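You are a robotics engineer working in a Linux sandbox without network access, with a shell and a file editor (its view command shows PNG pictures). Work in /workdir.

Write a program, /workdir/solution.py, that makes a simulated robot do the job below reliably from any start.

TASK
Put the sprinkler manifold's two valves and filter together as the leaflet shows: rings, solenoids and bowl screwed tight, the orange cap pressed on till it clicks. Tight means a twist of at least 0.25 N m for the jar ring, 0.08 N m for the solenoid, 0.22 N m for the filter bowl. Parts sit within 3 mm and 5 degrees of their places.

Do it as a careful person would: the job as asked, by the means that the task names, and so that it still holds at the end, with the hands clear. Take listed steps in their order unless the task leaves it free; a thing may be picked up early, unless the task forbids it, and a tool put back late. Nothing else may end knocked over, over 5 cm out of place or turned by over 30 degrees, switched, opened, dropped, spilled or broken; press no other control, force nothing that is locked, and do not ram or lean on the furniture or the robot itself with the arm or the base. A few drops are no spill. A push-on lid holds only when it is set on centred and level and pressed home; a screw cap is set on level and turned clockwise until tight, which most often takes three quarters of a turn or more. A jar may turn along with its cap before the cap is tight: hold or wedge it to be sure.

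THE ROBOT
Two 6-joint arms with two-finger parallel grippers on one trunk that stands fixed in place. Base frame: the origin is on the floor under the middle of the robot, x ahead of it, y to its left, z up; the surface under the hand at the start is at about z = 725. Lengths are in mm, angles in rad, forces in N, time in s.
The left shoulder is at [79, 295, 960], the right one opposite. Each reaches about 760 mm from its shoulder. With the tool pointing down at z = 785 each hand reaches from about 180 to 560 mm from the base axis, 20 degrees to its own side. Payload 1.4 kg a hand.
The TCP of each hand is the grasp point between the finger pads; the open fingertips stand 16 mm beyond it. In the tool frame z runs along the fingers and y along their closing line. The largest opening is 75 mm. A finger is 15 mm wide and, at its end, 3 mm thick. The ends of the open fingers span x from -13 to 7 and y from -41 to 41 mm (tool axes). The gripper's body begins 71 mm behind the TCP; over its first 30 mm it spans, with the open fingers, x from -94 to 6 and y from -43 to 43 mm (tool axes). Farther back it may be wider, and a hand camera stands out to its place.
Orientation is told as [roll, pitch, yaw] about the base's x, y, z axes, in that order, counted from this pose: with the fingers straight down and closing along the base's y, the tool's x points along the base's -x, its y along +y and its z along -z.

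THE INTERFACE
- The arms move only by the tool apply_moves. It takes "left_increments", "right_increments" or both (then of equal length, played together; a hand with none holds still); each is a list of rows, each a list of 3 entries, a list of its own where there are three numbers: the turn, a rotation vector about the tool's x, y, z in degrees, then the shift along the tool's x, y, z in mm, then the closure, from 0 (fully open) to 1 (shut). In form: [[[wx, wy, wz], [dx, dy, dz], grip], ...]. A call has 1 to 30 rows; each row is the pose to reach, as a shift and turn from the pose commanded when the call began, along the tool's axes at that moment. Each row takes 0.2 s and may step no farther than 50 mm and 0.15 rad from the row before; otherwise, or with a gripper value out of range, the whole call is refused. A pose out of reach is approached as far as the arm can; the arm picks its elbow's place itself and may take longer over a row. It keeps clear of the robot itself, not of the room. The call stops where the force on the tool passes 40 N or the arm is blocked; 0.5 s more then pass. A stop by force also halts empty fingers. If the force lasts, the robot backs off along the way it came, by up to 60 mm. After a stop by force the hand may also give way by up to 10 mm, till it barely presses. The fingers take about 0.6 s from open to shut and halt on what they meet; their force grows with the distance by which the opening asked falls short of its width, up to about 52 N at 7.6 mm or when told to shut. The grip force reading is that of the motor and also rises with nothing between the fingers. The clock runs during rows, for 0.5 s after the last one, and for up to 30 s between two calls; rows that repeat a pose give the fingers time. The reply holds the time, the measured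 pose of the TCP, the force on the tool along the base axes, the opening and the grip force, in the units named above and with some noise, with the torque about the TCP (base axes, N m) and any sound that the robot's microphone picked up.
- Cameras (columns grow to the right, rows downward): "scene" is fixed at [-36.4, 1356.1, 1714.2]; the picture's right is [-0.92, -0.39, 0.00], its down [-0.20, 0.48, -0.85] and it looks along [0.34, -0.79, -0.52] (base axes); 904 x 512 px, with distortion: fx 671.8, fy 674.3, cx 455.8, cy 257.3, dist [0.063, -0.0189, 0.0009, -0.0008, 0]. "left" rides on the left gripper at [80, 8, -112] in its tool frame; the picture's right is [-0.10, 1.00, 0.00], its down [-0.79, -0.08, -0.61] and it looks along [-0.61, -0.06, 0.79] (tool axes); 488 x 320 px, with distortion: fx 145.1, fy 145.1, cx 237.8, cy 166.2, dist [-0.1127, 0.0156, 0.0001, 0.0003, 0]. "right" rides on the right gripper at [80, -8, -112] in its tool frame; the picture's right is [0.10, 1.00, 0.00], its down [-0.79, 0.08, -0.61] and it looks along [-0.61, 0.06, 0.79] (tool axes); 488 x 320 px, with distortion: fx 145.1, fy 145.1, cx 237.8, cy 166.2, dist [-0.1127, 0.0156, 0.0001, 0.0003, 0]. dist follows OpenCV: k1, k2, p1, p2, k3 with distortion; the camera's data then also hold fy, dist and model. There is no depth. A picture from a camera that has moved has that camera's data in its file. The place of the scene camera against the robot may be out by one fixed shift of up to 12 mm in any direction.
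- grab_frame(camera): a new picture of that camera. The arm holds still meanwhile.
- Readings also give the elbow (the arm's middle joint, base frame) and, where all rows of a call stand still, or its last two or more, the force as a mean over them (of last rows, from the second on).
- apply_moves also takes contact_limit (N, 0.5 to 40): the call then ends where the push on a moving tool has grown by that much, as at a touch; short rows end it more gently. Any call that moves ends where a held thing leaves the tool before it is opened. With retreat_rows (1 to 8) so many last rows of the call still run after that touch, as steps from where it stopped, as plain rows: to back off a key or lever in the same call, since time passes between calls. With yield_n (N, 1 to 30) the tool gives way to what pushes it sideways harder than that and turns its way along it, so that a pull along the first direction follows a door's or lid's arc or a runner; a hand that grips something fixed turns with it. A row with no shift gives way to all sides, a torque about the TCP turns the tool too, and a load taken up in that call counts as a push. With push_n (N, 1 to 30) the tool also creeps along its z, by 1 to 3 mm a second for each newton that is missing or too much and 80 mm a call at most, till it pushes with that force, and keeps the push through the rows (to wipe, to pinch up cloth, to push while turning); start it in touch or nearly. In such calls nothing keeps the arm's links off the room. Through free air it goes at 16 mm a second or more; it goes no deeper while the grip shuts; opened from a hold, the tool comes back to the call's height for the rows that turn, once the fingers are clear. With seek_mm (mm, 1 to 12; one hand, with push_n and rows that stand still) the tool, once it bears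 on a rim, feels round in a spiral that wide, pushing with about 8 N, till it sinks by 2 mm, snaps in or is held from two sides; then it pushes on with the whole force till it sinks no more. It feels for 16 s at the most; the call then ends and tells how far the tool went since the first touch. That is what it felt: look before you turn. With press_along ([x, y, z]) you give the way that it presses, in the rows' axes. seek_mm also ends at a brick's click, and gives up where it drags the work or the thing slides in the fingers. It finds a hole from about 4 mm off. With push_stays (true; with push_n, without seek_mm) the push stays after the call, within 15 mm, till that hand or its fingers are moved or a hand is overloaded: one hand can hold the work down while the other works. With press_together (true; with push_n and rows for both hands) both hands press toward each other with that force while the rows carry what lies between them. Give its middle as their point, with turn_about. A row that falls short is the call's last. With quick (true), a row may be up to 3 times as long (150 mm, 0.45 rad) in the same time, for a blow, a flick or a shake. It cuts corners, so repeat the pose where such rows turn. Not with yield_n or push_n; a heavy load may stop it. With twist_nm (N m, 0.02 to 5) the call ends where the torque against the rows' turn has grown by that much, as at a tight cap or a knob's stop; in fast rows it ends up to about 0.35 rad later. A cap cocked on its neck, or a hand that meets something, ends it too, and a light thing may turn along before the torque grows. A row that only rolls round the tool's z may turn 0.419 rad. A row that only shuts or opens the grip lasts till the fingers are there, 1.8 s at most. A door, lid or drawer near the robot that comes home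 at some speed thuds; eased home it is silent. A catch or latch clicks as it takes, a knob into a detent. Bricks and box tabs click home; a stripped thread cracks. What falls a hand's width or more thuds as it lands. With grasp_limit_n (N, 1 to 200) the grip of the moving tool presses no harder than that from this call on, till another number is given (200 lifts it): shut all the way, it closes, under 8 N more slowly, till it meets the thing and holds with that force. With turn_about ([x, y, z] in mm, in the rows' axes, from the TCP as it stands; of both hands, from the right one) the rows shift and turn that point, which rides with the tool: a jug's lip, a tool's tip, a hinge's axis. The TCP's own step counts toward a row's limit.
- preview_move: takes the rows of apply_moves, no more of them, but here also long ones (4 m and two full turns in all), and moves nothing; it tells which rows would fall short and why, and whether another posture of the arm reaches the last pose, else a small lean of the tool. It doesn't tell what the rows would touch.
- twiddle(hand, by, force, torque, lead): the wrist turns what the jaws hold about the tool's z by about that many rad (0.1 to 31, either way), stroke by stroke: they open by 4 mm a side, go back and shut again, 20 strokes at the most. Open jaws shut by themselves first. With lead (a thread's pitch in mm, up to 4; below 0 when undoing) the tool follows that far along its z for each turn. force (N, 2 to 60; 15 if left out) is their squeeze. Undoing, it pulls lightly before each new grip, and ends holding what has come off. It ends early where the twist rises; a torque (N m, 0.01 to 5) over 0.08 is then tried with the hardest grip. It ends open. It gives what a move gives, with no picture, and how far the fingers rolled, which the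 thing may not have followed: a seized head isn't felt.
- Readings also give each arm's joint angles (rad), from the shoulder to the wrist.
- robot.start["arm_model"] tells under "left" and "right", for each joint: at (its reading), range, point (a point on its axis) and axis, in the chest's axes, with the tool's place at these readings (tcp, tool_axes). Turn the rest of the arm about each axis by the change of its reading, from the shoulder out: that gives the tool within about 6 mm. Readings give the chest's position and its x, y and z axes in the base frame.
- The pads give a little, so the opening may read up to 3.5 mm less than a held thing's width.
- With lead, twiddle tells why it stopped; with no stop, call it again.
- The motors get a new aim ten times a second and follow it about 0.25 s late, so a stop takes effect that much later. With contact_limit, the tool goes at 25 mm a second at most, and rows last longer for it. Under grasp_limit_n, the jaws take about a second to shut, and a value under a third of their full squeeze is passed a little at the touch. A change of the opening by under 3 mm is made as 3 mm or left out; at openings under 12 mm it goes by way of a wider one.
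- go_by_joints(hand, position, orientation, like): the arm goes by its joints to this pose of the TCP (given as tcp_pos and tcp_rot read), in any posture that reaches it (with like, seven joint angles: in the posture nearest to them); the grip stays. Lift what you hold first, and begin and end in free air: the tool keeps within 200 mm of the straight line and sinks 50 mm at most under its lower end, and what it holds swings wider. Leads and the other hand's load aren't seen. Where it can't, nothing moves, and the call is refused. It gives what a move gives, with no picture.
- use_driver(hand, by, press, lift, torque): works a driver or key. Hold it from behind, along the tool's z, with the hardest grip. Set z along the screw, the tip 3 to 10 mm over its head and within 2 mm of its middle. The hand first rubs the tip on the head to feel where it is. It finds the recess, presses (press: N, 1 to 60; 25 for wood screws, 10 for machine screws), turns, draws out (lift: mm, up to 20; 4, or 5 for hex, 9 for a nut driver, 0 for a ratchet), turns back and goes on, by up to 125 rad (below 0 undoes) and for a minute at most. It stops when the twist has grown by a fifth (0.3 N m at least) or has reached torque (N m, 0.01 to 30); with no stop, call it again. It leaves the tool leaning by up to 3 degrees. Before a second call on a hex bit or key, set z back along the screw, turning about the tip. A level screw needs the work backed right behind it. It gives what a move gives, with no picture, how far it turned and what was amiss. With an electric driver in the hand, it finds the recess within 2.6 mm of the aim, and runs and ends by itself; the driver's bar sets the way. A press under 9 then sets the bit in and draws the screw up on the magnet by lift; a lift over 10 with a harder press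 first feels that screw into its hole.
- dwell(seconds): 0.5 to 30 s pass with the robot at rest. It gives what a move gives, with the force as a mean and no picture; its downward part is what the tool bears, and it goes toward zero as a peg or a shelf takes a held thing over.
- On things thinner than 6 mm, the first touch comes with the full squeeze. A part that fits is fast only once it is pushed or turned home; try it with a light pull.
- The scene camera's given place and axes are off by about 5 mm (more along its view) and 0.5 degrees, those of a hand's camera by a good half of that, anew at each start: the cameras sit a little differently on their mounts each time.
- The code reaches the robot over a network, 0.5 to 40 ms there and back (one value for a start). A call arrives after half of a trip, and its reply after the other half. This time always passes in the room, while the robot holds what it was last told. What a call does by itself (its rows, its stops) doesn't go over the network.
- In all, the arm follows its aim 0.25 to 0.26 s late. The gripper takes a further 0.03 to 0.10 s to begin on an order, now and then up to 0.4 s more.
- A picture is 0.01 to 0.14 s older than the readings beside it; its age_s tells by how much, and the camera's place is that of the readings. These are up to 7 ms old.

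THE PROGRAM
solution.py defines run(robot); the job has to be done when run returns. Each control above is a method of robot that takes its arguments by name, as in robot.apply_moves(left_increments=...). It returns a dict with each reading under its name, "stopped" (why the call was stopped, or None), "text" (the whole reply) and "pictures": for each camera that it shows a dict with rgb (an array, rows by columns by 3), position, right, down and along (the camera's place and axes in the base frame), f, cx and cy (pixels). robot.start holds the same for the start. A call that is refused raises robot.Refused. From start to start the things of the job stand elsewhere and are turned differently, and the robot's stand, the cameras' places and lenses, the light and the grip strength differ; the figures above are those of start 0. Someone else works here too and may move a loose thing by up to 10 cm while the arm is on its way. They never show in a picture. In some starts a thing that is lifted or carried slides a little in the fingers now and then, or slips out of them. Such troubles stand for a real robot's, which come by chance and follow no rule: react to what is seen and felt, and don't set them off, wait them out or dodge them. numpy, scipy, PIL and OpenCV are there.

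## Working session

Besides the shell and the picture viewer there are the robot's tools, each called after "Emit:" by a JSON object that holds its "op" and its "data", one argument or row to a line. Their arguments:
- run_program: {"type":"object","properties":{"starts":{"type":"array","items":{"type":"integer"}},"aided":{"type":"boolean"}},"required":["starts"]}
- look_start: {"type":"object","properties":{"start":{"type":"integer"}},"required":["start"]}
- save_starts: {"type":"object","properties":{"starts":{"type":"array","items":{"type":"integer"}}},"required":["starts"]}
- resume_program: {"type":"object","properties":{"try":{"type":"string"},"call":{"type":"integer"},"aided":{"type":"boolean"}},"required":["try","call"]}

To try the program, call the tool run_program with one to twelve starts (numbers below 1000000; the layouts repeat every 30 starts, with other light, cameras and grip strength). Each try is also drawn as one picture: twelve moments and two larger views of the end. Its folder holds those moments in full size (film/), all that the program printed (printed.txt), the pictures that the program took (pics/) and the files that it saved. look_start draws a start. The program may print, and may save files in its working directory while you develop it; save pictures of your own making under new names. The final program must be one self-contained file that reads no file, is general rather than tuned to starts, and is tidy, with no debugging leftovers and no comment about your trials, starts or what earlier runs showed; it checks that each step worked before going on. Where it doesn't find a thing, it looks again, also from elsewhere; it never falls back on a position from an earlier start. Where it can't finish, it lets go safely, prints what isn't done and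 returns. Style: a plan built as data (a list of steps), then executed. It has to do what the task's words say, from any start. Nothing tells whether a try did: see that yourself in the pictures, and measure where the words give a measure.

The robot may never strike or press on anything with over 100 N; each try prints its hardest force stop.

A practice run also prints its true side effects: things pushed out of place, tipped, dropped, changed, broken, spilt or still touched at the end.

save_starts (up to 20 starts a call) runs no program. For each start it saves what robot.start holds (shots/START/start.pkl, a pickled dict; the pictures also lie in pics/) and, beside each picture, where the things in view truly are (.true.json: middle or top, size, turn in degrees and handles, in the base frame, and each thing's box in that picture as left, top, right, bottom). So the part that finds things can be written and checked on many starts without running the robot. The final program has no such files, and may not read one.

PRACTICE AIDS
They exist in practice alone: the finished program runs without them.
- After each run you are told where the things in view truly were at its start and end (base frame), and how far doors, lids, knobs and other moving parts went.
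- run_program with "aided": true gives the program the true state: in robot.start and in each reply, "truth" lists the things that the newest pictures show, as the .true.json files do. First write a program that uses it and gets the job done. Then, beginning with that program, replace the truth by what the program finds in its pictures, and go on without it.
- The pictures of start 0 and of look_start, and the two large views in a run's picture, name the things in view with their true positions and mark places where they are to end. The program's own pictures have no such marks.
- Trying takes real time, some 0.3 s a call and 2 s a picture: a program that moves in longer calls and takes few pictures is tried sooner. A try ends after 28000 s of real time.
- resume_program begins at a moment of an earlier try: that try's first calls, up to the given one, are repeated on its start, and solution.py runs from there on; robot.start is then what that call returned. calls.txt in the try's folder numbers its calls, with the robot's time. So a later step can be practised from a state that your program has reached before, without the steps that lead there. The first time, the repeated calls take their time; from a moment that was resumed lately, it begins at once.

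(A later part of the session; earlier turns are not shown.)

```bash
cd /workdir; cat src/f_bench.py src/h_plan.py
```

```text
# ---------------------------------------------------------------- the bench: looking and getting about

LINK = Lathe([(0, -40, MIRROR), (42, -40), (42, 40), (0, 40)])
UNSEEN = [(Box((-300, 230), (-360, 360), (-12, 95)), frame())]
CAMERA_NOISE = spread(.03 * DEG, .12)


def find_board(pictures):
    """The board's rough pose: a wooden oblong with a dark middle, on green, in the fixed camera."""
    view, cell = View(pictures["scene"]), 4
    xs, ys = np.arange(100, 1100, cell), np.arange(-800, 700, cell)
    pixels = view.project(np.stack(grid(xs, ys, [BOARD_TOP]), 1))
    red, green, blue = np.log(view.sample(pixels) + 10).T
    warmth = np.clip(2 * red - green - blue, -.2, .8) * view.shows(pixels)
    top = np.dstack([warmth.reshape(len(xs), -1), .5 * np.clip(green, 3.8, 4.8).reshape(len(xs), -1)])
    best = (-np.inf, None)
    for heading in np.arange(-24, 25, 3) * DEG:
        x, y, _ = (np.stack(grid(np.arange(-65, 66), np.arange(-100, 101), [0]), 1) * cell @ turn(Z, heading)).T
        wood = (abs(x) < BOARD_HALF[0]) & (abs(y) < BOARD_HALF[1])
        dark = (abs(x - 35) < 48) & (abs(y) < 122)
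        rim = (abs(x + 15) < BOARD_HALF[0] + 15) & (abs(y) < BOARD_HALF[1] + 20) & ~wood
        wood &= ~dark
        pattern = np.stack([wood / wood.sum() - .6 * rim / rim.sum() - .4 * dark / dark.sum(),
                            .4 * wood / wood.sum() - .4 * dark / dark.sum()], 1).reshape(131, 201, 2)
        score = cv2.matchTemplate(top.astype(np.float32), pattern.astype(np.float32), cv2.TM_CCORR)
        i, j = np.unravel_index(score.argmax(), score.shape)
        if score[i, j] > best[0]:
            best = score[i, j], frame(turn(Z, heading), (xs[i + 65], ys[j + 100], BOARD_TOP))
    return best[1]


def likeness(seen, expected):
    ratio = np.log((seen + 12) / (expected + 12))
    light = ratio.mean(-1, keepdims=True)
    return np.exp(-.5 * ((light[..., 0] / .45) ** 2 + (norm(ratio - light) / .18) ** 2))


def search(score, mean, covariance, rounds, draws, random):
    """The cross-entropy method: draw, keep the best and draw again around them."""
    for _ in range(rounds):
        tries = np.vstack([mean, random.multivariate_normal(mean, covariance, draws, method="eigh")])
        scores = score(tries)
        best = tries[np.argsort(-scores)[:draws // 8]]
        mean, covariance = best[:draws // 16].mean(0), .2 * covariance + .9 * np.cov(best.T)
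    return best[0], scores.max()


@cache
def part_balls(kind):
    """Balls along the rims and flanks of a part."""
    balls = []
    for radius, _, low, high in kind.shape.drums:
        z, a = grid(np.linspace(low + 1, high - 1, int((high - low) / 14) + 2),
                    np.linspace(0, 2 * np.pi, int(radius / 2) + 4, endpoint=False))
        balls.append(np.c_[(radius - 1) * np.cos(a), (radius - 1) * np.sin(a), z, 1 + 0 * z])
    return np.vstack(balls)


class Bench:
    """What is known of the board, the manifold, the parts and the two arms."""

    def __init__(self, robot):
        self.robot = robot
        self.arms = [Arm(robot, hand) for hand in SIDES]
        self.board = find_board(robot.start["pictures"])
        self.manifold, self.manifold_doubt = self.board, spread(0, 0)
        self.parts, self.surveyed = [], False
        self.loosen(.6)
        self.random = np.random.default_rng(0)

    def other(self, arm):
        return self.arms[arm is self.arms[0]]

    def missing(self, kind):
        return kind.count - sum(part.kind is kind for part in self.parts)

    def loosen(self, play):
        """The manifold may have shifted between its cleats, and the board on the table."""
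        self.manifold_doubt = self.manifold_doubt + spread((1e-5, 1e-5, play / 150), (play, play, 1e-3))
        for arm in self.arms:
            arm.calibration.loosen(play)

    def fixture(self, *skipped):
        """The board, the manifold and the parts that are fitted to it."""
        return (placed(self.board, BOARD) + placed(self.manifold, MANIFOLD)
                + [p.body for p in self.parts if p.port and p not in skipped])

    def scenery(self, *skipped):
        """The table and the loose parts."""
        skipped += tuple(arm.part for arm in self.arms)
        return placed(self.board, TABLE) + [p.body for p in self.parts if not p.port and p not in skipped]

    def all_but(self, *skipped):
        return self.fixture(*skipped) + self.scenery(*skipped)

    def arm_bodies(self, arm):
        return arm.bodies(arm.pose) + [(LINK, shift(*p)) for p in arm.link_balls(arm.readings)]

    def obstacles(self, *skipped):
        return self.all_but(*skipped) + placed(self.board, SURROUNDINGS + ([] if self.surveyed else UNSEEN))

    def on_floor(self, points):
        """The places on the board or the table below some points."""
        local = carry(inverse(self.board), points)
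        local[..., 2] = np.where((abs(local[..., :2]) < BOARD_HALF).all(-1), 0, -BOARD_THICK)
        return carry(self.board, local)

    def on_top(self, points):
        """The places where things would land if they fell at some points."""
        eye = self.board[:3, 3] + 1e5 * Z
        rays = unit(points - eye)
        return eye + rays * cast(placed(self.board, TABLE) + self.fixture(), eye, rays)[0][:, None]

    # ---- looking

    def look(self, arm):
        """Take a picture with a hand's camera, and find the camera's pose by the fixture."""
        view = View(self.robot.grab_frame(camera=arm.hand)["pictures"][arm.hand])
        expected = view.pose = arm.calibration.camera(arm.readings)
        doubt = arm.calibration.doubt(arm.readings) + CAMERA_NOISE
        others = self.scenery() + [(a.part.body[0], a.pose @ a.hold) for a in self.arms if a.part]
        view.hands = arm.bodies(arm.pose) + self.arm_bodies(self.other(arm))
        view.balance(self.fixture() + others)
        fits = []
        for more, wanted in ((0, .33), (4, .25), (15, 0)):
            fits.append((*self.fit_camera(arm, view, expected, doubt + spread(more * DEG / 5, more), others), more))
            if max(fit[0] for fit in fits) > wanted:
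                break
        share, pose, manifold_motion, before, after, more = max(fits, key=lambda fit: fit[0] - fit[-1] / 300)
        view.trusted = share > .25
        view.pose = pose if view.trusted else expected
        if view.trusted:
            for each in self.arms:
                each.calibration.loosen(more * (share > fits[0][0] + .1))
            # What the picture alone says is what the fit has gained over the prediction.
            stiffness = np.linalg.inv(before[:6, :6])
            noise = np.linalg.inv(np.linalg.inv(after[:6, :6]) - .9999 * stiffness)
            step = untwist(pose @ inverse(expected), expected[:3, 3])
            seen = twist(step + noise @ stiffness @ step, expected[:3, 3]) @ expected
            arm.calibration.learn(arm.readings, seen, noise + CAMERA_NOISE)
            self.shift_manifold(manifold_motion, after[6:, 6:])
        view.hands[:len(PALM) + 2] = arm.bodies(view.pose @ inverse(arm.mount))
        seen_by(self, arm, view, locals())  #dbg
        return view

    def fit_camera(self, arm, view, expected, doubt, others):
        """Fit the camera and the manifold together: the share of the outline that was found, the
        camera's pose, the manifold's motion, and the doubt about both before and after."""
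        view.pose, middle = expected, self.manifold[:3, 3]
        before = np.block([[doubt, np.zeros((6, 6))], [np.zeros((6, 6)), self.manifold_doubt]])
        blur = view.focal[0] * np.sqrt(np.trace(doubt[:3, :3]) + np.trace(doubt[3:, 3:]) / 200 ** 2)
        if blur > 6:
            self.place_roughly(view, doubt, others)
        for reach in (8, 5, 3) if blur > 4 else (5, 3):
            view.hands[:len(PALM) + 2] = arm.bodies(view.pose @ inverse(arm.mount))
            edges = find_edges(view, self.fixture(), others, reach)
            if edges is None:
                return 0, expected, frame(), before, before
            slopes = np.c_[-edges.slopes(view.eye), edges.slopes(middle) * (edges.owners >= len(BOARD))[:, None]]
            prior = np.r_[untwist(expected @ inverse(view.pose), view.eye), np.zeros(6)]
            x, information, share = fit_edges([edges], slopes, prior, before * 3, reach)
            view.pose = twist(x[:6], view.eye) @ view.pose
        return share, view.pose, twist(x[6:], middle), before, np.linalg.inv(information / 3 + np.linalg.inv(before))

    def shift_manifold(self, motion, doubt):
        self.manifold, self.manifold_doubt = motion @ self.manifold, doubt
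        for part in self.parts:
            if part.port:
                part.pose = motion @ part.pose

    def place_roughly(self, view, doubt, others):
        """Bring the camera near its pose by the colours of the board, the manifold and the table."""
        pixels = view.pixels(6)
        rays = view.rays(pixels)
        depth, colours, _ = cast(self.fixture() + others, view.eye, rays)
        free = cast(view.hands, view.eye, rays)[2] < 0
        mask = np.zeros(view.image.shape[:2], np.float32)
        mask[tuple(pixels[free].astype(int).T[::-1])] = 1
        mask = cv2.dilate(mask, np.ones((6, 6)))
        points = view.eye + rays * np.minimum(depth, 1e4)[:, None]
        near = (abs(carry(inverse(self.board), points) + [40, 0, 0]) < [185, 350, 100]).all(1)
        keep = self.random.permutation(np.flatnonzero(free & near & np.isfinite(colours[:, 0])))[:900]
        soft, stiffness = cv2.GaussianBlur(view.image, None, 1.5), np.linalg.inv(doubt)

        def score(xs):
            pixels = view.project(carry(inverse(twist(xs, view.eye)), points[keep]))
            shown = view.sample(pixels, mask) * view.shows(pixels)
            return (((likeness(view.sample(pixels, soft), colours[keep]) - .5) * shown).sum(1)
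                    - .5 * ((xs @ stiffness) * xs).sum(1))
        if len(keep):
            view.pose = twist(search(score, np.zeros(6), doubt * 1.5, 9, 240, self.random)[0], view.eye) @ view.pose

    # ---- getting about

    def room(self, arm, angles, obstacles, opening=None):
        """The least gap between the arm, with what it holds, and the obstacles, for each set of angles."""
        balls = hand_balls(arm["opening"] if opening is None else opening)
        if arm.part:
            load = part_balls(arm.part.kind)
            balls = np.vstack([balls, np.c_[carry(arm.hold, load[:, :3]), load[:, 3]]])
        links = arm.link_balls(angles)
        points = np.concatenate([carry(arm.tool_at(angles), balls[:, :3]), links], 1)
        radii = np.r_[balls[:, 3], np.full(links.shape[1], 40)]
        return np.minimum(gaps(obstacles, points, radii).min(1),
                          gaps(self.arm_bodies(self.other(arm)), points[:, ::5], radii[::5] + 30).min(1))

    def detours(self, arm, ends):
        """Corners of ways between two poses: first straight over the bench at some height, then at random."""
        outward = unit((ends[:, :3, 3] - arm.shoulder[:3, 3]) * [1, 1, 0])
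        start, stop = angles = arm.angles_for(ends)
        for inward, level in product((.25, -.1), (0, 50, 80, 110, 140, 175, 210)):
            rise = np.maximum(BOARD_TOP + level - ends[:, 2, 3], 0)[:, None] * (level > 0)
            yield start, *arm.angles_for(moved(ends, rise * (Z - inward * outward))), stop
        high = np.c_[angles[:, :1], np.tile(arm.angles_for(self.rest_pose(arm))[1:], (2, 1))]
        for _ in range(80):
            lifted = arm.angles_for(moved(ends, self.random.normal((0, 0, 20), 12, (2, 3))))
            lifted = np.where(slack(lifted)[:, None] > .02, lifted, angles)
            far = lifted + self.random.uniform(.1, 1, (2, 1)) * (high - lifted) + self.random.normal(0, .08, (2, 6))
            yield start, lifted[0], *far, lifted[1], stop

    def route(self, arm, tool):
        """Joint readings that lead to a pose, over whatever stands between, and the room at each."""
        ends, obstacles = np.array([arm.aim, tool]), self.obstacles()
        wanted = np.minimum(self.room(arm, arm.angles_for(ends), obstacles) - 1.5, 14)
        best = (-np.inf, None)
        for number, corners in enumerate(map(np.array, self.detours(arm, ends))):
            if best[0] >= -number / 7:
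                break
            if slack(corners[1:-1]).min() < min(.02, slack(corners[[0, -1]]).min()) or np.isnan(corners).any():
                continue
            path = np.vstack([np.linspace(a, b, int(norm(b - a) / .035) + 2)[1:] for a, b in zip(corners, corners[1:])])
            away = norm(arm.tool_at(path)[:, None, :3, 3] - ends[:, :3, 3])
            room = self.room(arm, path, obstacles)
            spare = (room - np.minimum((wanted + .15 * away).min(1), 14)).min()
            if spare > best[0] and room.min() > min(wanted.min(), 4):
                best = spare, (path, room)
        number > 7 and note("route", number, best[0], wanted)  #dbg
        if best[1] is None:
            raise Trouble("no clear way for the arm")
        return best[1]

    def travel(self, arm, tool):
        if arm.adrift:
            arm.go_by_joints(arm.command)
        path, room = self.route(arm, tool)
        if not arm.follow(path, np.clip(1.3 * minimum_filter1d(room, 5), 7, 28 if arm.part else 39)):
            raise Trouble("the arm was stopped on its way")
        arm.adrift = norm(arm.command[:3, 3] - arm.reading[:3, 3]) > 5

    def rest_pose(self, arm):
        return tool_pose(arm.shoulder[:3, 3] + (240, 110 * arm.side, -20), 25 * DEG * arm.side)

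    def park(self, arm):
        if norm(arm.pose[:3, 3] - self.rest_pose(arm)[:3, 3]) > 40:
            self.travel(arm, self.rest_pose(arm))

    def viewpoints(self, arm, target, distance=150, elevation=55 * DEG, aside=0.):
        """Tool poses that show a point, with their costs, the nearest to the wish first."""
        offset = target - arm.shoulder[:3, 3]
        swing, tilt, below, far = grid(np.arange(-60, 61, 15) * DEG, np.arange(-20, 51, 10) * DEG,
                                       np.array([4, 12, 22]) * DEG, distance * np.array([1, 1.2, 1.45, 1.75, 2.1]))
        heading = np.arctan2(offset[1], offset[0]) + swing
        tools = tool_pose(np.zeros(3), heading, tilt)
        sight = tool_pose(np.zeros(3), heading, tilt + below)[:, :3, 2]
        tools[:, :3, 3] = target - far[:, None] * sight - (tools @ arm.mount)[:, :3, 3]
        angles = arm.angles_for(tools)
        cost = (3 * np.log(far / distance) + 2 * abs(np.pi / 2 - tilt - below - elevation)
                + abs(swing - aside) + abs(below - 12 * DEG))
        order = [i for i in np.argsort(cost) if slack(angles[i]) > .1]
        obstacles = self.obstacles()
        for first in range(0, len(order), 25):
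            some = np.array(order[first:first + 25])
            for i in some[self.room(arm, angles[some], obstacles) > 18]:
                yield cost[i], tools[i]

    def look_at(self, arm, target, **wish):
        for _, tool in self.viewpoints(arm, target, **wish):
            self.travel(arm, tool)
            return self.look(arm)
        raise Trouble("no place to look from")

    def look_closely(self, target):
        """Two pictures of a place, from different sides."""
        arm = self.arms[int(carry(inverse(self.board), target)[1] < 10)]
        self.park(self.other(arm))
        first = np.sign(target[1] - (arm.pose @ arm.mount)[1, 3]) * 35 * DEG
        return [self.look_at(arm, target, distance=125, elevation=50 * DEG, aside=aside) for aside in (first, -first)]

    def survey(self):
        """Pictures of the whole working area. The first survey also calibrates the hands; later
        ones look from other places."""
        stations = np.array([(-60, 60, 0), (-130, 20, -30), (40, 130, 25), (-170, 160, 25), (-110, 270, -20),
                             (60, 280, -30), (50, 260, 30)])
        views = []
        for arm in self.arms:
            self.park(self.other(arm))
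            own = []
            for x, y, aside in stations + self.surveyed * self.random.uniform(-1, 1, stations.shape) * (40, 30, 20):
                target = carry(self.board, (x, y * arm.side, 0))
                own.append(self.look_at(arm, target, distance=220, aside=aside * DEG * arm.side))
            if not self.surveyed:
                arm.find_fingers(own[:4])
            views += [view for view in own if view.trusted]
        return views
# ---------------------------------------------------------------- planning grips and regrips

ROLLS = np.arange(36) * 10 * DEG
CORNERS = np.array([(6.5, 0, 16), (-6, 0, 16), (-94, 43, -69), (-94, -43, -69), (6, 45, -48), (6, -45, -48),
                    (105, 22, -105), (105, -22, -105), (-80, 0, -115)])


def open_width(radius):
    return min(2 * radius + 13, FULL_OPENING)


def band_grips(kind):
    """Grips across a part's round bands: the tool's pose on the part, half the width held and a cost."""
    for (radius, low, high), tilt, beyond in product(kind.bands, np.arange(-180, 180, 5) * DEG, (3.5, 7, 11, 16)):
        # The fingertips reach that far beyond the part's axis.
        tool, forward = tool_pose(np.zeros(3), 0., tilt), 1 if tilt >= 0 else -1
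        tips = carry(tool, CORNERS[:2])
        heights = np.arange(low - 10, high + 10, max((high - low) / 25, .5)) - tips[:, 2].mean()
        tools = shift(forward * (beyond - (forward * tips[:, 0]).max()), 0, heights) @ tool
        line = np.arange(low + .125, high, .25)
        x, _, z = np.moveaxis(carry(inverse(tools), np.outer(line, Z)), -1, 0)
        inset = np.minimum.reduce([16 - z, 6.5 - x, x + 9, (x - np.interp(z, *FINGER.T[:2])) * .7, z + 15])
        touch = np.clip(inset / 4, 0, 1)
        length = touch.sum(1) / 4 + 1e-6
        balls = hand_balls(2 * radius)
        points = carry(tools, balls[:, :3])
        margin = (kind.shape.distance(points, radius + .5) - balls[:, 3]).min(1)
        good = np.flatnonzero((margin > 1.2) & (kind.shape.distance(points) - balls[:, 3] > -.2).all(1)
                              & (length > min(2.4, .15 * (high - low))))
        cost = (8 / np.clip(length, 1.5, 18) + abs(touch @ line / (4 * length) - kind.length / 2) / 60
                + 4 / np.clip(inset.max(1), 1.5, 7) + 3 / np.clip(margin, 1.2, 5))
        if len(good):
            for i in sorted({good[cost[good].argmin()], *good[np.linspace(0, len(good) - 1, 5).round().astype(int)]}):
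                yield tools[i], radius, cost[i]


def tips_at(place, tilt):
    """The tool's pose with the lowest stretch of the fingertips just above a place."""
    tool = tool_pose(np.zeros(3), 0., tilt)
    low, high = sorted(carry(tool, CORNERS[:2]), key=lambda corner: corner[2])
    return moved(tool, place - low - (high - low) * [1, 1, 0] * np.interp(abs(tilt), (0, 30 * DEG), (.5, .12)))


def wall_grips(kind):
    """A soft ring stays round when it is held by its wall."""
    half = np.ptp(kind.shape.corners[:, 0]) / 2
    for tilt, side in product(np.arange(-20, 61, 5) * DEG, (1, -1)):
        yield tips_at((0, side * (kind.radius - half), .7), tilt), half, 2 * abs(tilt)


def pinches(kind):
    """Grips across a soft ring, with the fingers reaching well below it."""
    for tilt in np.arange(-30, 41, 5) * DEG:
        yield tips_at((0, 0, -6.8), tilt), kind.radius, 3 * abs(tilt - 20 * DEG)


class Grips:
    """The ways to hold a kind of part, but for the roll about its axis."""

    def __init__(self, grips):
        self.tools, self.radii, self.costs = (np.array(a) for a in zip(*grips))
        self.costs -= self.costs.min()
        # A slant about these axes lowers the edge near the hand or, held by the wall, the edge across from it.
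        aside, ahead = np.sign(self.tools[:, 1:2, 3].round(3)), np.sign(self.tools[:, :1, 2])
        self.slant_axes = np.where(aside, aside * X, -ahead * Y)

    @staticmethod
    @cache
    def of(kind):
        return Grips(wall_grips(kind) if kind.soft else band_grips(kind))


def way_out(tools):
    """The direction in which open fingers leave a part: up and back, square to the closing line."""
    closing = tools[..., :3, 1]
    return unit(Z - closing * closing[..., 2:] - .5 * tools[..., :3, 2])


def reach_cost(angles):
    spare = slack(angles)
    return np.where(spare > .06, .06 / np.maximum(spare, .06) + .1 * norm(angles[..., 4:]) ** 2, np.inf)


class Stance:
    """A pose of a part, with the cost of each grip and roll for each arm. The costs are first
    guessed from reach alone; those that matter are then checked against the obstacles."""

    def __init__(self, bench, grips, pose, obstacles, wanted=None, toll=0., sweep=0, slants=(0,)):
        self.bench, self.grips, self.pose, self.obstacles, self.toll = bench, grips, pose, obstacles, toll
        self.rolled = pose @ frame(turn(Z, ROLLS))
        self.costs = np.full((2, len(self.grips.costs), len(ROLLS)), np.inf, np.float32)
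        self.checked = np.zeros(self.costs.shape[:2], bool)
        self.sweep, self.slants = sweep, slants
        for a, arm in enumerate(bench.arms):
            chosen = np.flatnonzero(np.ones(len(self.grips.costs)) if wanted is None else wanted[a])
            upward = np.einsum("rj,gjk->grk", self.rolled[:, 2], self.grips.tools[chosen])
            lowest = (upward[..., :3] @ CORNERS.T).min(-1) + upward[..., 3]
            g, r = np.nonzero((lowest > BOARD_TOP - BOARD_THICK + .5) & (upward[..., 2] < -.15))
            tools = np.array([self.tools(chosen[g], r, slant) for slant in slants])
            needed, *wished = reach_cost(arm.angles_for(tools))
            self.costs[a, chosen[g], r] = needed + np.minimum(sum(wished), 1.5) + 3 * tools[0, :, 2, 1] ** 2
        self.least = self.with_sweep(self.costs).min(-1)

    def tools(self, g, r, slant=0):
        grips = self.grips.tools[g]
        if slant and grips.size:
            grips = frame(Rotation.from_rotvec(slant * self.grips.slant_axes[g]).as_matrix()) @ grips
        return self.rolled[r] @ grips

    def with_sweep(self, costs):
        """A part that is to be screwed must also be free to turn clockwise for some way."""
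        return np.max([np.roll(costs, k, -1) for k in range(self.sweep + 1)], 0)

    def check(self, a, g):
        arm, rolls = self.bench.arms[a], np.flatnonzero(np.isfinite(self.costs[a, g]))
        tools, radius = np.array([self.tools(g, rolls, slant) for slant in self.slants]), self.grips.radii[g]
        back = moved(tools[0], 25 * way_out(tools[0]))
        balls = np.vstack([hand_balls(open_width(radius)), finger_balls(2 * radius)])
        tips = balls[:, 2] > 5
        room = gaps(self.obstacles, carry(tools, balls[:, :3]), balls[:, 3], 10).min(0)
        at_tips = room[:, tips].min(1)
        elsewhere = np.minimum(room[:, ~tips].min(1),
                               gaps(self.obstacles, carry(back, balls[:, :3]), balls[:, 3], 10).min(1))
        penalty = 1 / np.clip(at_tips, .1, 4) + 5 / np.maximum(elsewhere, .1) - .75
        free = (at_tips > .6) & (elsewhere > 2) & (slack(arm.angles_for(back)) > .03)
        self.costs[a, g, rolls] += np.where(free, penalty, np.inf)
        self.least[a, g], self.checked[a, g] = self.with_sweep(self.costs[a, g]).min(), True

    def tool(self, a, g):
        return self.tools(g, self.with_sweep(self.costs[a, g]).argmin())

    def best(self, sweep):
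        """The cheapest grip that is free to sweep so far: its cost and a leg that goes nowhere."""
        self.sweep = sweep
        self.least = self.with_sweep(self.costs).min(-1)
        while np.isfinite(self.least).any():
            costs = self.least + self.grips.costs
            a, g = np.unravel_index(costs.argmin(), costs.shape)
            if self.checked[a, g]:
                tool = self.tool(a, g)
                return costs[a, g], Leg(self.bench.arms[a], self.grips.radii[g], tool, tool, self.pose, True)
            self.check(a, g)
        return np.inf, None


@dataclass
class Leg:
    """One carry of a part, with the tool's poses for taking it and for setting it down."""
    arm: Arm
    radius: float
    take: np.ndarray
    put: np.ndarray
    target: np.ndarray
    last: bool


def turned_over(kind, pose):
    return pose @ frame(turn(X, np.pi), Z * kind.length)


def resting_poses(kind):
    """The ways in which a part lies still on a level floor at the origin, standing first."""
    r, z = kind.shape.corners.T
    hull = cv2.convexHull(np.c_[r, z].astype(np.float32))[:, 0].astype(float)
    poses = [frame()]
    for a, b in zip(hull, np.roll(hull, -1, 0)):
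        side, centre = unit(b - a), np.array([0, kind.length / 2]) - a
        if min(a[0], b[0]) > 0 and side[1] > .3 and 2 < centre @ side < norm(b - a) - 2:
            pose = frame(turn(Y, np.arctan2(side[1], side[0])))
            poses.append(lowered(kind, moved(pose, -carry(pose, kind.shape.middle))))
    return poses


def lowered(kind, pose, floor=0.):
    """The pose, moved up or down till the part touches a level floor."""
    r, z = kind.shape.corners.T
    lowest = pose[2, 3] + (z * pose[2, 2] - r * norm(pose[2, :2])).min()
    return moved(pose, Z * (floor - lowest))


def free_spots(bench, part, count=9):
    """Level places on the table and the board, well apart, with room around them."""
    size = part.kind.shape.radius + 4
    x, y = grid(np.arange(-290, -50, 15.), np.arange(-300, 301, 15.))
    floors = np.where(x < -BOARD_HALF[0], -BOARD_THICK, 0)
    spots = carry(bench.board, np.c_[x, y, floors])
    things = bench.fixture(part)[1:] + bench.scenery(part)[1:]
    room = gaps(things, spots + 8 * Z, size, 50)
    spots = spots[(room > 8) & (abs(x + BOARD_HALF[0]) > size) & (spots[:, 0] > 280)]
    if not len(spots):
        return []
    worth = gaps(things, spots + 8 * Z, size, 50) - abs(spots[:, 1]) / 15
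    chosen = []
    while len(chosen) < count and np.isfinite(worth).any():
        chosen.append(spots[worth.argmax()])
        worth[norm(spots - chosen[-1]) < 55] = -np.inf
    return chosen


def cheapest(layers):
    """The cheapest way through one stance of each layer: its cost and its legs (from, to, arm, grip)."""
    while True:
        grip_costs = layers[0][0].grips.costs
        totals, trail = np.zeros(len(layers[0])), []
        for before, after in zip(layers, layers[1:]):
            leaving = np.array([s.least for s in before]) + totals[:, None, None]
            arriving = np.array([s.least + s.toll for s in after]) + leaving.min(0) + grip_costs
            totals = arriving.min((1, 2))
            trail.append((before, after, leaving.argmin(0), arriving))
        k, legs = totals.argmin(), []
        if not np.isfinite(totals[k]):
            return np.inf, None
        for before, after, source, arriving in reversed(trail):
            a, g = np.unravel_index(arriving[k].argmin(), arriving[k].shape)
            legs.insert(0, (before[source[a, g]], after[k], a, g))
            k = source[a, g]
        unchecked = [(s, a, g) for *ends, a, g in legs for s in ends if not s.checked[a, g]]
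        if not unchecked:
            return totals.min(), legs
        for stance, a, g in unchecked:
            if not stance.checked[a, g]:
                stance.check(a, g)


def first_leg(bench, part, legs):
    note("plan", part.kind.name, [(bench.arms[a].hand, round(np.arctan2(s.grips.tools[g][0, 2], -s.grips.tools[g][2, 2]) / DEG), np.round(carry(s.grips.tools[g], 16 * Z)[2], 1).item(), np.round(t.pose[:3, 2:].T.ravel(), 1).tolist()) for s, t, a, g in legs])  #dbg
    start, stop, a, g = legs[0]
    part.pose = start.pose
    return Leg(bench.arms[a], start.grips.radii[g], start.tool(a, g), stop.tool(a, g), stop.pose, len(legs) == 1)


def plan_leg(bench, part, goal, **demands):
    """The first leg of the best way to bring a part to its goal, by up to two places on the
    bench; None if there is no way."""
    kind, grips, obstacles = part.kind, Grips.of(part.kind), bench.obstacles(part)
    starts = [Stance(bench, grips, pose, obstacles)
              for pose in [part.pose] + [turned_over(kind, part.pose)] * kind.reversible]
    end = Stance(bench, grips, goal, obstacles, **demands)
    cost, legs = cheapest([starts, [end]])
    if cost > 6:
        wanted = np.isfinite(np.min([s.least for s in starts + [end]], 0))
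        stops = []
        for spot in free_spots(bench, part):
            standing, *lying = resting_poses(kind)
            stops.append(Stance(bench, grips, moved(standing, spot), obstacles, wanted, 2))
            if abs(part.axis[2] - 1) > .3:
                leans = (0, -9 * DEG, 9 * DEG) if kind.length < 2 * kind.radius else (0,)
                for pose, lean, heading in product(lying, leans, np.arange(8) * 45 * DEG):
                    pose = lowered(kind, frame(turn(Z, heading) @ turn(Y, lean)) @ pose)
                    stops.append(Stance(bench, grips, moved(pose, spot), obstacles, wanted, 2.5 + 6 * abs(lean)))
        for count in (1, 2):
            if stops and cost > 7 * count - 1:
                cost, legs = min((cost, legs), cheapest([starts] + [stops] * count + [[end]]), key=lambda c: c[0])
    return legs and first_leg(bench, part, legs)
```

```bash
cd /workdir; cat src/i_skills.py src/j_fitting.py
```

```text
# ---------------------------------------------------------------- taking and setting down

def refit(bench, part, views, doubt, centre=None, reaches=(5, 3)):
    """Fit a part's pose to pictures; tell the share of its outline that was found."""
    centre = part.middle if centre is None else centre
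    motion, _, share = fit_bodies(views, [part.body], bench.all_but(part), centre, doubt, reaches)
    note("refit", part.kind.name, len(views), untwist(motion, part.middle) * ([57] * 3 + [1] * 3), share)  #dbg
    part.pose = motion @ part.pose
    return share


def tool_for(target, hold, near):
    """The tool's pose that brings a held part to the target, rolled to be most like another."""
    m = target[:3, :3].T @ near[:3, :3] @ hold[:3, :3]
    return target @ frame(turn(Z, np.arctan2(m[1, 0] - m[0, 1], m[0, 0] + m[1, 1]))) @ inverse(hold)


def home_in(arm, tool, point, away, across, height=1., bias=np.zeros(6), tries=4):
    """Come to a pose from one side, again and again, till what the joints' friction leaves of
    the way is made up for. The miss is judged at a point; the correction is returned."""
    for attempt in range(tries):
        aim = twist(bias, point) @ tool
        if attempt:
            arrived = arm.through([moved(aim, k * away + s * tool[:3, 1])
                                   for k, s in ((.7, 0), (1, 2), (1, 0), (.65, 0), (.3, 0), (0, 0), (0, 0))])
        else:
            arrived = arm.straight(aim, 7)
        if not arrived:
            raise Trouble("the hand was stopped")
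        miss = untwist(tool @ inverse(arm.pose), point)
        note("miss", miss * ([57] * 3 + [1] * 3))  #dbg
        if norm(miss[3:5]) < across and abs(miss[5]) < height or attempt == tries - 1:
            return bias + np.r_[np.zeros(5), miss[5]] / 2
        bias = bias + np.clip(miss, -3, 3) * (.8 if attempt < 1 else .55)


def clear_of(bench, arm, tool, openings, wanted):
    """The nearest pose on the fingers' straight way out of a pose at which they have room."""
    backs = moved(tool, np.arange(25, 106, 10)[:, None] * way_out(tool))
    angles, obstacles = arm.angles_for(backs), bench.obstacles()
    room = np.min([bench.room(arm, angles, obstacles, opening) for opening in openings], 0)
    return backs[np.where(slack(angles) > .02, np.minimum(room, wanted), -np.inf).argmax()]


def come_near(bench, arm, tool, opening):
    bench.park(bench.other(arm))
    arm.set_opening(opening)
    bench.travel(arm, clear_of(bench, arm, tool, [opening], 11))


def withdraw(bench, arm):
    arm.straight(clear_of(bench, arm, arm.aim, (0, 25, 50, FULL_OPENING), 7), 8)


def held_at(kind, tool, pose, grip):
    """A part's pose in the tool's frame once the fingers have brought it into their middle."""
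    hold = inverse(tool) @ pose @ shift(*kind.shape.middle)
    axis = unit(hold[:3, 2] * [1, 0, 1])
    place = hold[:3, 3] * [1, 0, 1] + inverse(grip)[:3, 3] * Y
    return frame(np.stack([np.cross(Y, axis), Y, axis], 1), place) @ shift(*-kind.shape.middle)


def reach_for(bench, part, leg):
    """Bring the open fingers round a part, if it is still there; the grip is returned."""
    grip = inverse(part.pose) @ leg.take
    come_near(bench, leg.arm, leg.take, open_width(leg.radius))
    view = bench.look(leg.arm)
    here, *others = Finder(bench, part.kind, [Evidence(view, bench, (part,))], (part,)).around(part.pose)
    found(bench, part, here, [view], "reach", others)  #dbg
    if (here.quality < 0 or norm((here.pose - part.pose) @ np.r_[part.kind.shape.middle, 1]) > 4
            or any(other.likely and other.worth > 3 * here.worth for other in others)):
        raise Trouble(f"the {part.kind.name} has moved")
    refit(bench, part, part.views + [view], spread(.3 * DEG, (1, 1, .3)))
    tool, part.views = part.pose @ grip, []
    home_in(leg.arm, tool, tool[:3, 3], 6 * way_out(tool), 1.3, .9, tries=3)
    return grip


def take(bench, part, leg):
    arm, kind = leg.arm, part.kind
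    grip = reach_for(bench, part, leg)
    arm.squeeze(kind.squeeze)
    note("shut", arm["opening"], 2 * leg.radius, arm["gripper_force"])  #dbg
    if not max(2 * leg.radius - 5, 1) < arm["opening"] < 2 * leg.radius + 2:
        raise Trouble(f"the fingers missed the {kind.name}")
    arm.part, arm.width = part, arm["opening"]
    arm.hold = arm.taken = held_at(kind, arm.pose, part.pose, grip)
    if not arm.straight(moved(arm.aim, 22 * Z), 6):
        raise Trouble(f"the {kind.name} does not come away")


def unseat(bench, part):
    """On its stand a soft ring's wall cannot be got at. It is pinched across and worked up and
    sideways, twisting to and fro, so that it comes to lie askew."""
    part.pose = frame(EYE, part.middle - part.kind.shape.middle)
    _, leg = Stance(bench, Grips(pinches(part.kind)), part.pose, bench.obstacles(part)).best(3)
    if leg is None:
        raise Trouble(f"no way to take the {part.kind.name}")
    arm, share = leg.arm, np.arange(1, 71) / 70
    reach_for(bench, part, leg)
    arm.squeeze(7, 2 * leg.radius - 8)
    aside = arm.aim[:3, 1] * bench.random.choice((-1, 1))
    turns = np.outer(np.arccos(np.cos(14 * np.pi * share)) / np.pi, -20 * DEG * Z)
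    tools = twist(np.c_[turns, np.outer(share, 14 * Z) + np.outer(share ** 2, 10 * aside)], part.middle) @ arm.aim
    for stroke in np.split(tools, 7):
        arm.through(stroke)
    arm.set_opening(open_width(leg.radius))
    withdraw(bench, arm)


def check_hold(bench, arm, views):
    """Measure the held part. It is taken to sit as it was gripped, unless the pictures are
    clearly better met if it has slid between the pads or swung about the closing line."""
    part, tool = arm.part, arm.pose
    pad, fits = carry(tool, 8 * Z), []
    for swing, doubt, reaches in [(0, (.5, .5), (4, 3))] + [(s, (3, 2), (8, 4, 3)) for s in (0, -14, 14)]:
        part.pose = twist(np.r_[swing * DEG * tool[:3, 1], 0, 0, 0], pad) @ tool @ arm.taken
        doubt = spread(np.array([.5, doubt[0], .5]) * DEG, (doubt[1], .6, doubt[1]), tool[:3, :3])
        fits.append((refit(bench, part, views, doubt, pad, reaches), inverse(tool) @ part.pose))
    share, arm.hold = fits[0]
    if max(fit[0] for fit in fits) > 1.15 * share + .02:
        share, arm.hold = max(fits, key=lambda fit: fit[0])
        arm.taken = arm.hold
    note("hold", np.array([f[0] for f in fits]), arm.taken is arm.hold)  #dbg
    part.pose = tool @ arm.hold
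    mark(bench, part, views)  #dbg
    return share


def watch(bench, arm, point):
    """Bring the other hand's camera to where it sees a point from the side."""
    watcher = bench.other(arm)
    own = unit((point - (arm.pose @ arm.mount)[:3, 3]) * [1, 1, 0])
    choices = []
    for cost, tool in islice(bench.viewpoints(watcher, point, 160, 35 * DEG, -30 * DEG * watcher.side), 30):
        sight = unit((point - (tool @ watcher.mount)[:3, 3]) * [1, 1, 0])
        choices.append((cost + 3 * (sight @ own) ** 2, tool))
    if not choices:
        return []
    bench.travel(watcher, min(choices, key=lambda choice: choice[0])[1])
    return [watcher]


def let_go(arm):
    """Take the strain off the arm and open the fingers."""
    part, arm.part = arm.part, None
    part.pose = arm.pose @ arm.hold
    arm.through([arm.pose])
    arm.set_opening(open_width(arm["opening"] / 2 + 1 + part.kind.soft))


def set_down(bench, leg):
    arm, part = leg.arm, leg.arm.part
    bench.travel(arm, moved(tool_for(leg.target, arm.hold, leg.put), 20 * Z))
    check_hold(bench, arm, [bench.look(arm)])
    arm.straight(moved(tool_for(leg.target, arm.hold, leg.put), -3.5 * Z), 5)
    let_go(arm)
    part.pose = frame(leg.target[:3, :3], np.r_[part.pose[:2, 3], leg.target[2, 3]])
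    withdraw(bench, arm)
# ---------------------------------------------------------------- fitting

@dataclass(frozen=True)
class Narrow:
    """Where a part has to find its way: its lip goes over a post or into a bore."""
    rim: float              # the height of the post's or bore's rim above the board
    radius: float
    slant: float = 0        # the lip comes down with its near edge low over a post, its far edge into a bore
    lip: float = 0          # the height of the lip on the part


@dataclass(frozen=True)
class Step:
    """Heights are those of the part's foot above the board."""
    kind: Kind
    port: str
    narrow: Narrow
    rest: float             # where it comes to rest
    guides: tuple = ()      # the kinds of parts that it is aimed at, if not the port itself
    fasten: object = None   # how it is then screwed or pressed on
    home: float = None      # and where that leaves it
    torque: float = None    # N m
    pitch: float = None

    def pose(self, bench, height):
        return bench.manifold @ shift(*PORTS[self.port], height)

    def plan_leg(self, bench, part):
        if self.kind.soft:
            return plan_leg(bench, part, self.pose(bench, self.narrow.rim + 3), slants=(self.narrow.slant / 2, self.narrow.slant))
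        return plan_leg(bench, part, self.pose(bench, self.rest), sweep=3 if self.torque else 0,
                        slants=(0, self.narrow.slant)[:1 + bool(self.narrow.slant)])

    def misfit(self, bench, pose):
        """How far a part is off the port's axis, how it leans and how high it is."""
        local = inverse(self.pose(bench, 0)) @ pose
        middle = carry(local, self.kind.shape.middle) - self.kind.shape.middle
        return norm(middle[:2]), angle_between(local[:3, 2], Z), middle[2]

    def is_placed(self, bench, part):
        offset, lean, height = self.misfit(bench, part.pose)
        return offset < 3.5 and lean < (20 if self.kind.soft else 8) * DEG and height < self.rest + 3.5

    def is_done(self, bench, part):
        _, lean, height = self.misfit(bench, part.pose)
        fast = not self.fasten or lean < 5 * DEG and height < self.home + 2 and (part.tight or not self.torque)
        return self.is_placed(bench, part) and fast


def sight(bench, step, arms):
    """Measure the held part against its guides in the same pictures, so the cameras' errors cancel."""
    views = [bench.look(arm) for arm in arms]
    parts = [p for p in bench.parts if p.port == step.port and p.kind in step.guides]
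    guides = [p.body for p in parts] or placed(bench.manifold, [MOUTHS[step.port]])
    others = [body for body in bench.all_but(*parts) if parts or norm(body[1][:3, 3] - guides[0][1][:3, 3]) > 1]
    others.append((arms[0].part.body[0], arms[0].pose @ arms[0].hold))
    centre = step.pose(bench, step.narrow.rim)[:3, 3]
    for view in views:
        doubt = spread(1e-4, (.9, .9, .2), along(unit(centre - view.eye))[:3, :3])
        motion, _, share = fit_bodies([view], guides, others, centre, doubt, (3,), above=centre[2] - 40)
        note("guide", untwist(motion, centre)[3:], share)  #dbg
        view.pose, view.hands = inverse(motion) @ view.pose, placed(inverse(motion), view.hands)
    return check_hold(bench, arms[0], views)


class Insertion:
    """Sets a held part in its place as one does by hand: it comes down slanting and a little
    short, slides on till its low edge meets the wall, and straightens as it sinks."""

    def __init__(self, bench, step, arm, near):
        self.bench, self.step, self.arm, self.arms, self.near = bench, step, arm, [arm], near
        self.narrow, self.bias = step.narrow, np.zeros(6)
        if step.kind.soft:
            self.forward = unit(near[:3, 1] * [1, 1, 0]) * -np.sign(arm.hold[1, 3])
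        else:
            self.forward = unit(np.cross(near[:3, 1], Z))
            self.forward *= np.sign(self.forward @ (near[:3, 3] - self.arm.shoulder[:3, 3]))
        self.across = np.cross(Z, self.forward)
        self.seat = step.rest + self.narrow.lip - self.narrow.rim

    @property
    def point(self):
        return self.step.pose(self.bench, self.narrow.rim)[:3, 3]

    def tool(self, up, ahead=0., aside=0., slant=0., roll=0.):
        """The tool's pose with the lip's middle so far from the rim's."""
        level = self.step.pose(self.bench, self.narrow.rim - self.narrow.lip)
        lean = twist(np.r_[roll * self.forward - slant * self.across, np.zeros(3)], self.point + up * Z)
        tool = lean @ moved(tool_for(level, self.arm.hold, self.near), up * Z)
        return moved(tool, ahead * self.forward + aside * self.across)

    def play(self, *stations):
        """Run through stations (the arguments of tool), in small steps from each to the next."""
        stations = np.array([np.r_[station, np.zeros(5)][:5] for station in stations])
        rows = [row for a, b in zip(stations, stations[1:])
                for row in np.linspace(a, b, int(norm((a - b) * [1, 1, 1, 50, 50]) / 2) + 2)[1:]]
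        if not self.arm.through([twist(self.bias, self.point) @ self.tool(*row) for row in rows]):
            raise Trouble("the hand was stopped")

    @property
    def depth(self):
        """How far the lip is below the rim."""
        lip = carry(self.arm.pose @ self.arm.hold, self.narrow.lip * Z)
        return self.point[2] - lip[2]

    def reachable(self, slant):
        """As much of a slant as the arm can reach."""
        slants = slant * np.linspace(1, 0, 5)
        angles = self.arm.angles_for(np.array([self.tool(-2, 3, 0, s) for s in slants]))
        return slants[np.minimum(slack(angles), .04).argmax()]

    def approach(self):
        """Bring the part over whatever stands on the port, and the other hand's camera beside it."""
        bench, step = self.bench, self.step
        top = max([self.narrow.rim] + [step.misfit(bench, p.pose)[2] + p.kind.length
                                       for p in bench.parts if p.port == step.port])
        up, slant = top + 11 + self.narrow.lip - self.narrow.rim, max(self.narrow.slant, 0)
        bench.travel(self.arm, self.tool(up, slant=slant))
        self.arms += watch(bench, self.arm, step.pose(bench, top)[:3, 3])
        sight(bench, step, self.arms)
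        self.bias = home_in(self.arm, self.tool(up - 4, slant=slant), self.point, 5 * Z, 1.2, 2, tries=3)

    def hover(self, ahead, aside, slant):
        up = 4 + self.narrow.radius * abs(slant)
        self.bias = home_in(self.arm, self.tool(up + 1, ahead, aside, slant), self.point, 5 * Z, 9, 9, self.bias, 1)
        sight(self.bench, self.step, self.arms)
        self.bias = home_in(self.arm, self.tool(up, ahead, aside, slant), self.point, 5 * Z, .5, 1.2, self.bias)
        state(self.bench, self.arm, self.step, "entry")  #dbg
        return up, ahead, aside, slant

    def enter(self, start):
        """Get the lip past the rim; where it catches, circle a little."""
        _, ahead, aside, slant = start
        self.play(start, *[(-1.2, ahead, aside, slant), (-1.7, 2, aside, slant), (-3.2, 1)] * bool(slant), (-4.5,))
        state(self.bench, self.arm, self.step, "enter")  #dbg
        if self.depth < 2.2:
            self.play((-4.5,), *[(-3.5, 3 * np.cos(a) - 1.5, 3 * np.sin(a)) for a in np.arange(8) * 72 * DEG], (-4.5,))
            state(self.bench, self.arm, self.step, "circled")  #dbg
        return self.depth > min(2, -self.seat - 1)

    def sink(self):
        """Go down to the seat; where the part jams, rock it."""
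        low = self.seat - 2
        if low < -4.5:
            self.play((-4.5,), (low,))
            state(self.bench, self.arm, self.step, "sink")  #dbg
        for rock in np.array([2.5, 5]) * DEG:
            if self.depth < -self.seat - 1.5:
                self.play((low,), *[(low - 1, 2 * np.cos(a), 2 * np.sin(a), self.reachable(-rock * np.cos(a)), -rock * np.sin(a))
                                    for a in np.arange(7) * 72 * DEG], (low - 1,))
                state(self.bench, self.arm, self.step, "rocked")  #dbg
        return self.depth > -self.seat - 2

    def attempt(self, number):
        slant = self.reachable(self.narrow.slant * (number % 3 < 2))
        short = np.clip(self.narrow.radius / 4, 1.2, 3) if slant else .4
        aside = (0, 0, 0, 1, -1, .7, -.7)[number]
        if self.enter(self.hover(-short, aside, slant)) and self.sink():
            sight(self.bench, self.step, self.arms)
            state(self.bench, self.arm, self.step, "seated")  #dbg
            if self.depth > -self.seat - 3.2:
                return True
        self.arm.straight(moved(self.arm.aim, (max(self.depth, 0) + 10) * Z), 5)
        return False

    def insert(self):
        if not any(self.attempt(number) for number in range(7)):
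            raise Trouble(f"the {self.step.kind.name} does not go in")

    def hook(self):
        """A ring that is held by its wall is hooked over the post, drawn against it and levelled."""
        slant = self.reachable(self.narrow.slant)
        station = (2, 2, 0, slant)
        self.play(self.hover(-2, 0, slant), (2, -2, 0, slant), station)
        for _ in range(2):
            sight(self.bench, self.step, self.arms)
            miss = (self.arm.pose @ self.arm.hold)[:3, 3] - self.point
            ahead, aside = miss @ self.forward, miss @ self.across
            state(self.bench, self.arm, self.step, "hooked")  #dbg
            if ahead > -.9 and abs(aside) < .6:
                break
            before, station = station, np.add(station, (0, .9 * max(-ahead - .3, 0), -.9 * aside, 0))
            self.play(before, station)
        self.play(station, (-2, *station[1:3], min(slant, 4 * DEG)))
        state(self.bench, self.arm, self.step, "levelled")  #dbg


def press(arm, point, forces, travel=np.inf):
    """Push straight down on a point, harder and harder, till there is a snap or the hand has gone
    so far. The command runs ahead by what the joints give, so the hand keeps its place and its angle."""
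    aim, start, bias = arm.aim, arm.pose, np.zeros(6)
    for force in forces:
        angles = arm.angles_for(twist(bias, point) @ aim)
        arm.follow([angles + arm.give(angles, point, -force * Z)], 3)
        drift = untwist(arm.pose @ inverse(start), point)
        note("press", force, drift[3:], sounds(arm))  #dbg
        if "snap" in arm.reply["text"] or -drift[5] > travel or arm.reply["stopped"]:
            break
        bias = bias - drift * [.5, .5, .5, .75, .75, 0]
    arm.follow([arm.angles_for(aim)], 6)


def snap_on(bench, step, part):
    """Press on the middle of a cap with the shut fingers' lower corner."""
    point, choices, obstacles = carry(part.pose, part.kind.length * Z), [], bench.obstacles()
    for arm in bench.arms:
        offset = point - arm.shoulder[:3, 3]
        swing, tilt = grid(np.arange(-45, 46, 15) * DEG, np.arange(15, 71, 5) * DEG)
        tools = tool_pose(point, np.arctan2(offset[1], offset[0]) + swing, tilt) @ shift(*-CORNERS[0])
        angles = arm.angles_for(moved(tools, 8 * Z))
        costs = reach_cost(angles) + 2 * tilt + abs(swing) + 10 / np.clip(bench.room(arm, angles, obstacles, 0), .1, 7)
        costs = np.where(slack(angles) > .15, costs, np.inf)
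        choices.append((costs.min(), arm, tools[costs.argmin()]))
    cost, arm, tool = min(choices, key=lambda choice: choice[0])
    if cost > 10:
        raise Trouble(f"no way to press on the {part.kind.name}")
    come_near(bench, arm, tool, 0)
    bench.look(arm)
    bias = home_in(arm, moved(tool, 4 * Z), point, 5 * Z, 1, 1.2)
    arm.straight(twist(bias, point) @ moved(tool, -1.5 * Z), 3)
    press(arm, point, range(5, 36, 5))
    withdraw(bench, arm)


def push_down(bench, step, part):
    """Push a ring down its post with the open fingertips, one on its high side and one on its low."""
    rim, width = step.pose(bench, step.narrow.rim)[:3, 3], 2 * step.narrow.radius + 4.5
    stance = Stance(bench, Grips(pinches(part.kind)), step.pose(bench, step.narrow.rim - 2.4), bench.obstacles(part))
    stance.costs += 3 * abs(stance.rolled[:, :3, 0] @ unit(part.axis * [1, 1, 0]))
    _, leg = stance.best(1)
    if leg is None:
        raise Trouble(f"no way to press on the {part.kind.name}")
    above = max(part.middle[2] + part.kind.length / 2 + width / 2 * norm(part.axis[:2]) - rim[2], 0)
    arm, rotation, point = leg.arm, frame(leg.take[:3, :3]), rim + above * Z
    tool = moved(rotation, point - min(carry(rotation, CORNERS[:2]), key=lambda corner: corner[2]))
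    come_near(bench, arm, moved(tool, 3 * Z), width)
    error = arm["opening"] - width
    if abs(error) > .7:
        arm.set_opening(width + 8)
        arm.set_opening(width - error)
    bench.look(arm)
    bias = home_in(arm, moved(tool, 8 * Z), rim, 5 * Z, 9, 9, tries=1)
    bench.look(arm)
    bias = home_in(arm, moved(tool, 3 * Z), rim, 5 * Z, .5, 1.2, bias)
    arm.straight(twist(bias, rim) @ moved(tool, -2 * Z), 2)
    press(arm, point, (1, 2, 3, 4, 5.5, 7, 9, 11, 14, 17, 20, 24, 28), above + 14)
    arm.straight(moved(tool, 4 * Z), 6)
    withdraw(bench, arm)


def best_stroke(bench, part, pose):
    """The grip and the angle for the strokes that screw a part down to a pose."""
    stance, choices = Stance(bench, Grips.of(part.kind), pose, bench.obstacles(part)), []
    for sweep in (13, 11, 9, 7, 5, 3):
        cost, leg = stance.best(sweep)
        choices.append((cost + 25 / sweep, leg, sweep * 10 * DEG))
    _, leg, span = min(choices, key=lambda choice: choice[0])
    if leg is None:
        raise Trouble(f"no way to turn the {part.kind.name}")
    return leg, span


def arc(tool, centre, start, end, step=.14):
    """Poses of the tool on its way clockwise round an upright axis."""
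    angles = np.linspace(start, end, int(abs(end - start) / step) + 2)[1:]
    return twist(np.outer(-angles, np.eye(6)[2]), centre) @ tool


def screw(bench, step, part):
    """Turn a part clockwise, stroke by stroke, till it is down and the twist stops the hand at once."""
    leg, span = best_stroke(bench, part, step.pose(bench, step.home))
    arm, grip, height = leg.arm, inverse(leg.target) @ leg.take, step.misfit(bench, part.pose)[2]
    part.pose = step.pose(bench, height)
    note("stroke", arm.hand, span / DEG, angle_between(leg.take[:3, 2], -Z) / DEG)  #dbg
    come_near(bench, arm, part.pose @ grip, open_width(leg.radius))
    bench.look(arm)
    arm.straight(part.pose @ grip, 7)
    torque, stalls, heights, turned = 1.1 * step.torque, 0, [height], 0.
    while len(heights) * span < 2 * np.pi * ((step.rest - step.home) / step.pitch + 3) and not part.tight:
        tool, centre = part.pose @ grip, part.pose[:3, 3]
        if turned:
            arm.through([*arc(tool, centre, turned, 0), tool])
        arm.squeeze(part.kind.squeeze)
        if abs(arm["opening"] - 2 * leg.radius + 1.5) > 4:
            raise Trouble(f"the fingers missed the {part.kind.name}")
        start, pace = arm.pose, .14 if height > step.home + 1.6 else .08
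        free = arm.through(arc(moved(tool, -1.5 * Z), centre, 0, span, pace), twist_nm=torque)
        stalled = "torque" in (arm.reply["stopped"] or "")
        turned = -untwist(arm.pose @ inverse(start), centre)[2]
        note("turn", turned / DEG, arm["opening"], arm["gripper_force"], sounds(arm))  #dbg
        if free:
            arm.through([arm.pose])
        arm.set_opening(open_width(leg.radius))
        height = max(height - step.pitch * turned / (2 * np.pi), step.home - 1)
        if len(heights) % 3 == 0 or not free or height < step.home + 2.5 or part.kind.radius < 15:
            bench.loosen(.3 if free else 1.5)
            view, part.pose = bench.look(arm), step.pose(bench, height)
            refit(bench, part, [view], spread(1 * DEG, (.8, .8, 1.5)))
            found(bench, part, None, [view], "screw")  #dbg
            offset, _, height = step.misfit(bench, part.pose)
            if offset > 3.5:
                raise Trouble(f"the {part.kind.name} is off its thread")
        part.pose = step.pose(bench, height)
        heights.append(height)
        stalls = stalls + 1 if stalled and turned < 15 * DEG else 0
        if height < step.home + 1.5:
            # Fingers that slip on a part that is down have turned it harder than was asked.
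            slipping = (sum(h < step.home + 1.5 for h in heights) - 1) * span > 2 * np.pi * (2.5 / step.pitch + .5)
            part.tight = stalls >= 2 or slipping
        elif stalls >= 2:
            torque, stalls = 1.5 * torque, 0
            if torque > 3 * step.torque:
                break
    withdraw(bench, arm)
```

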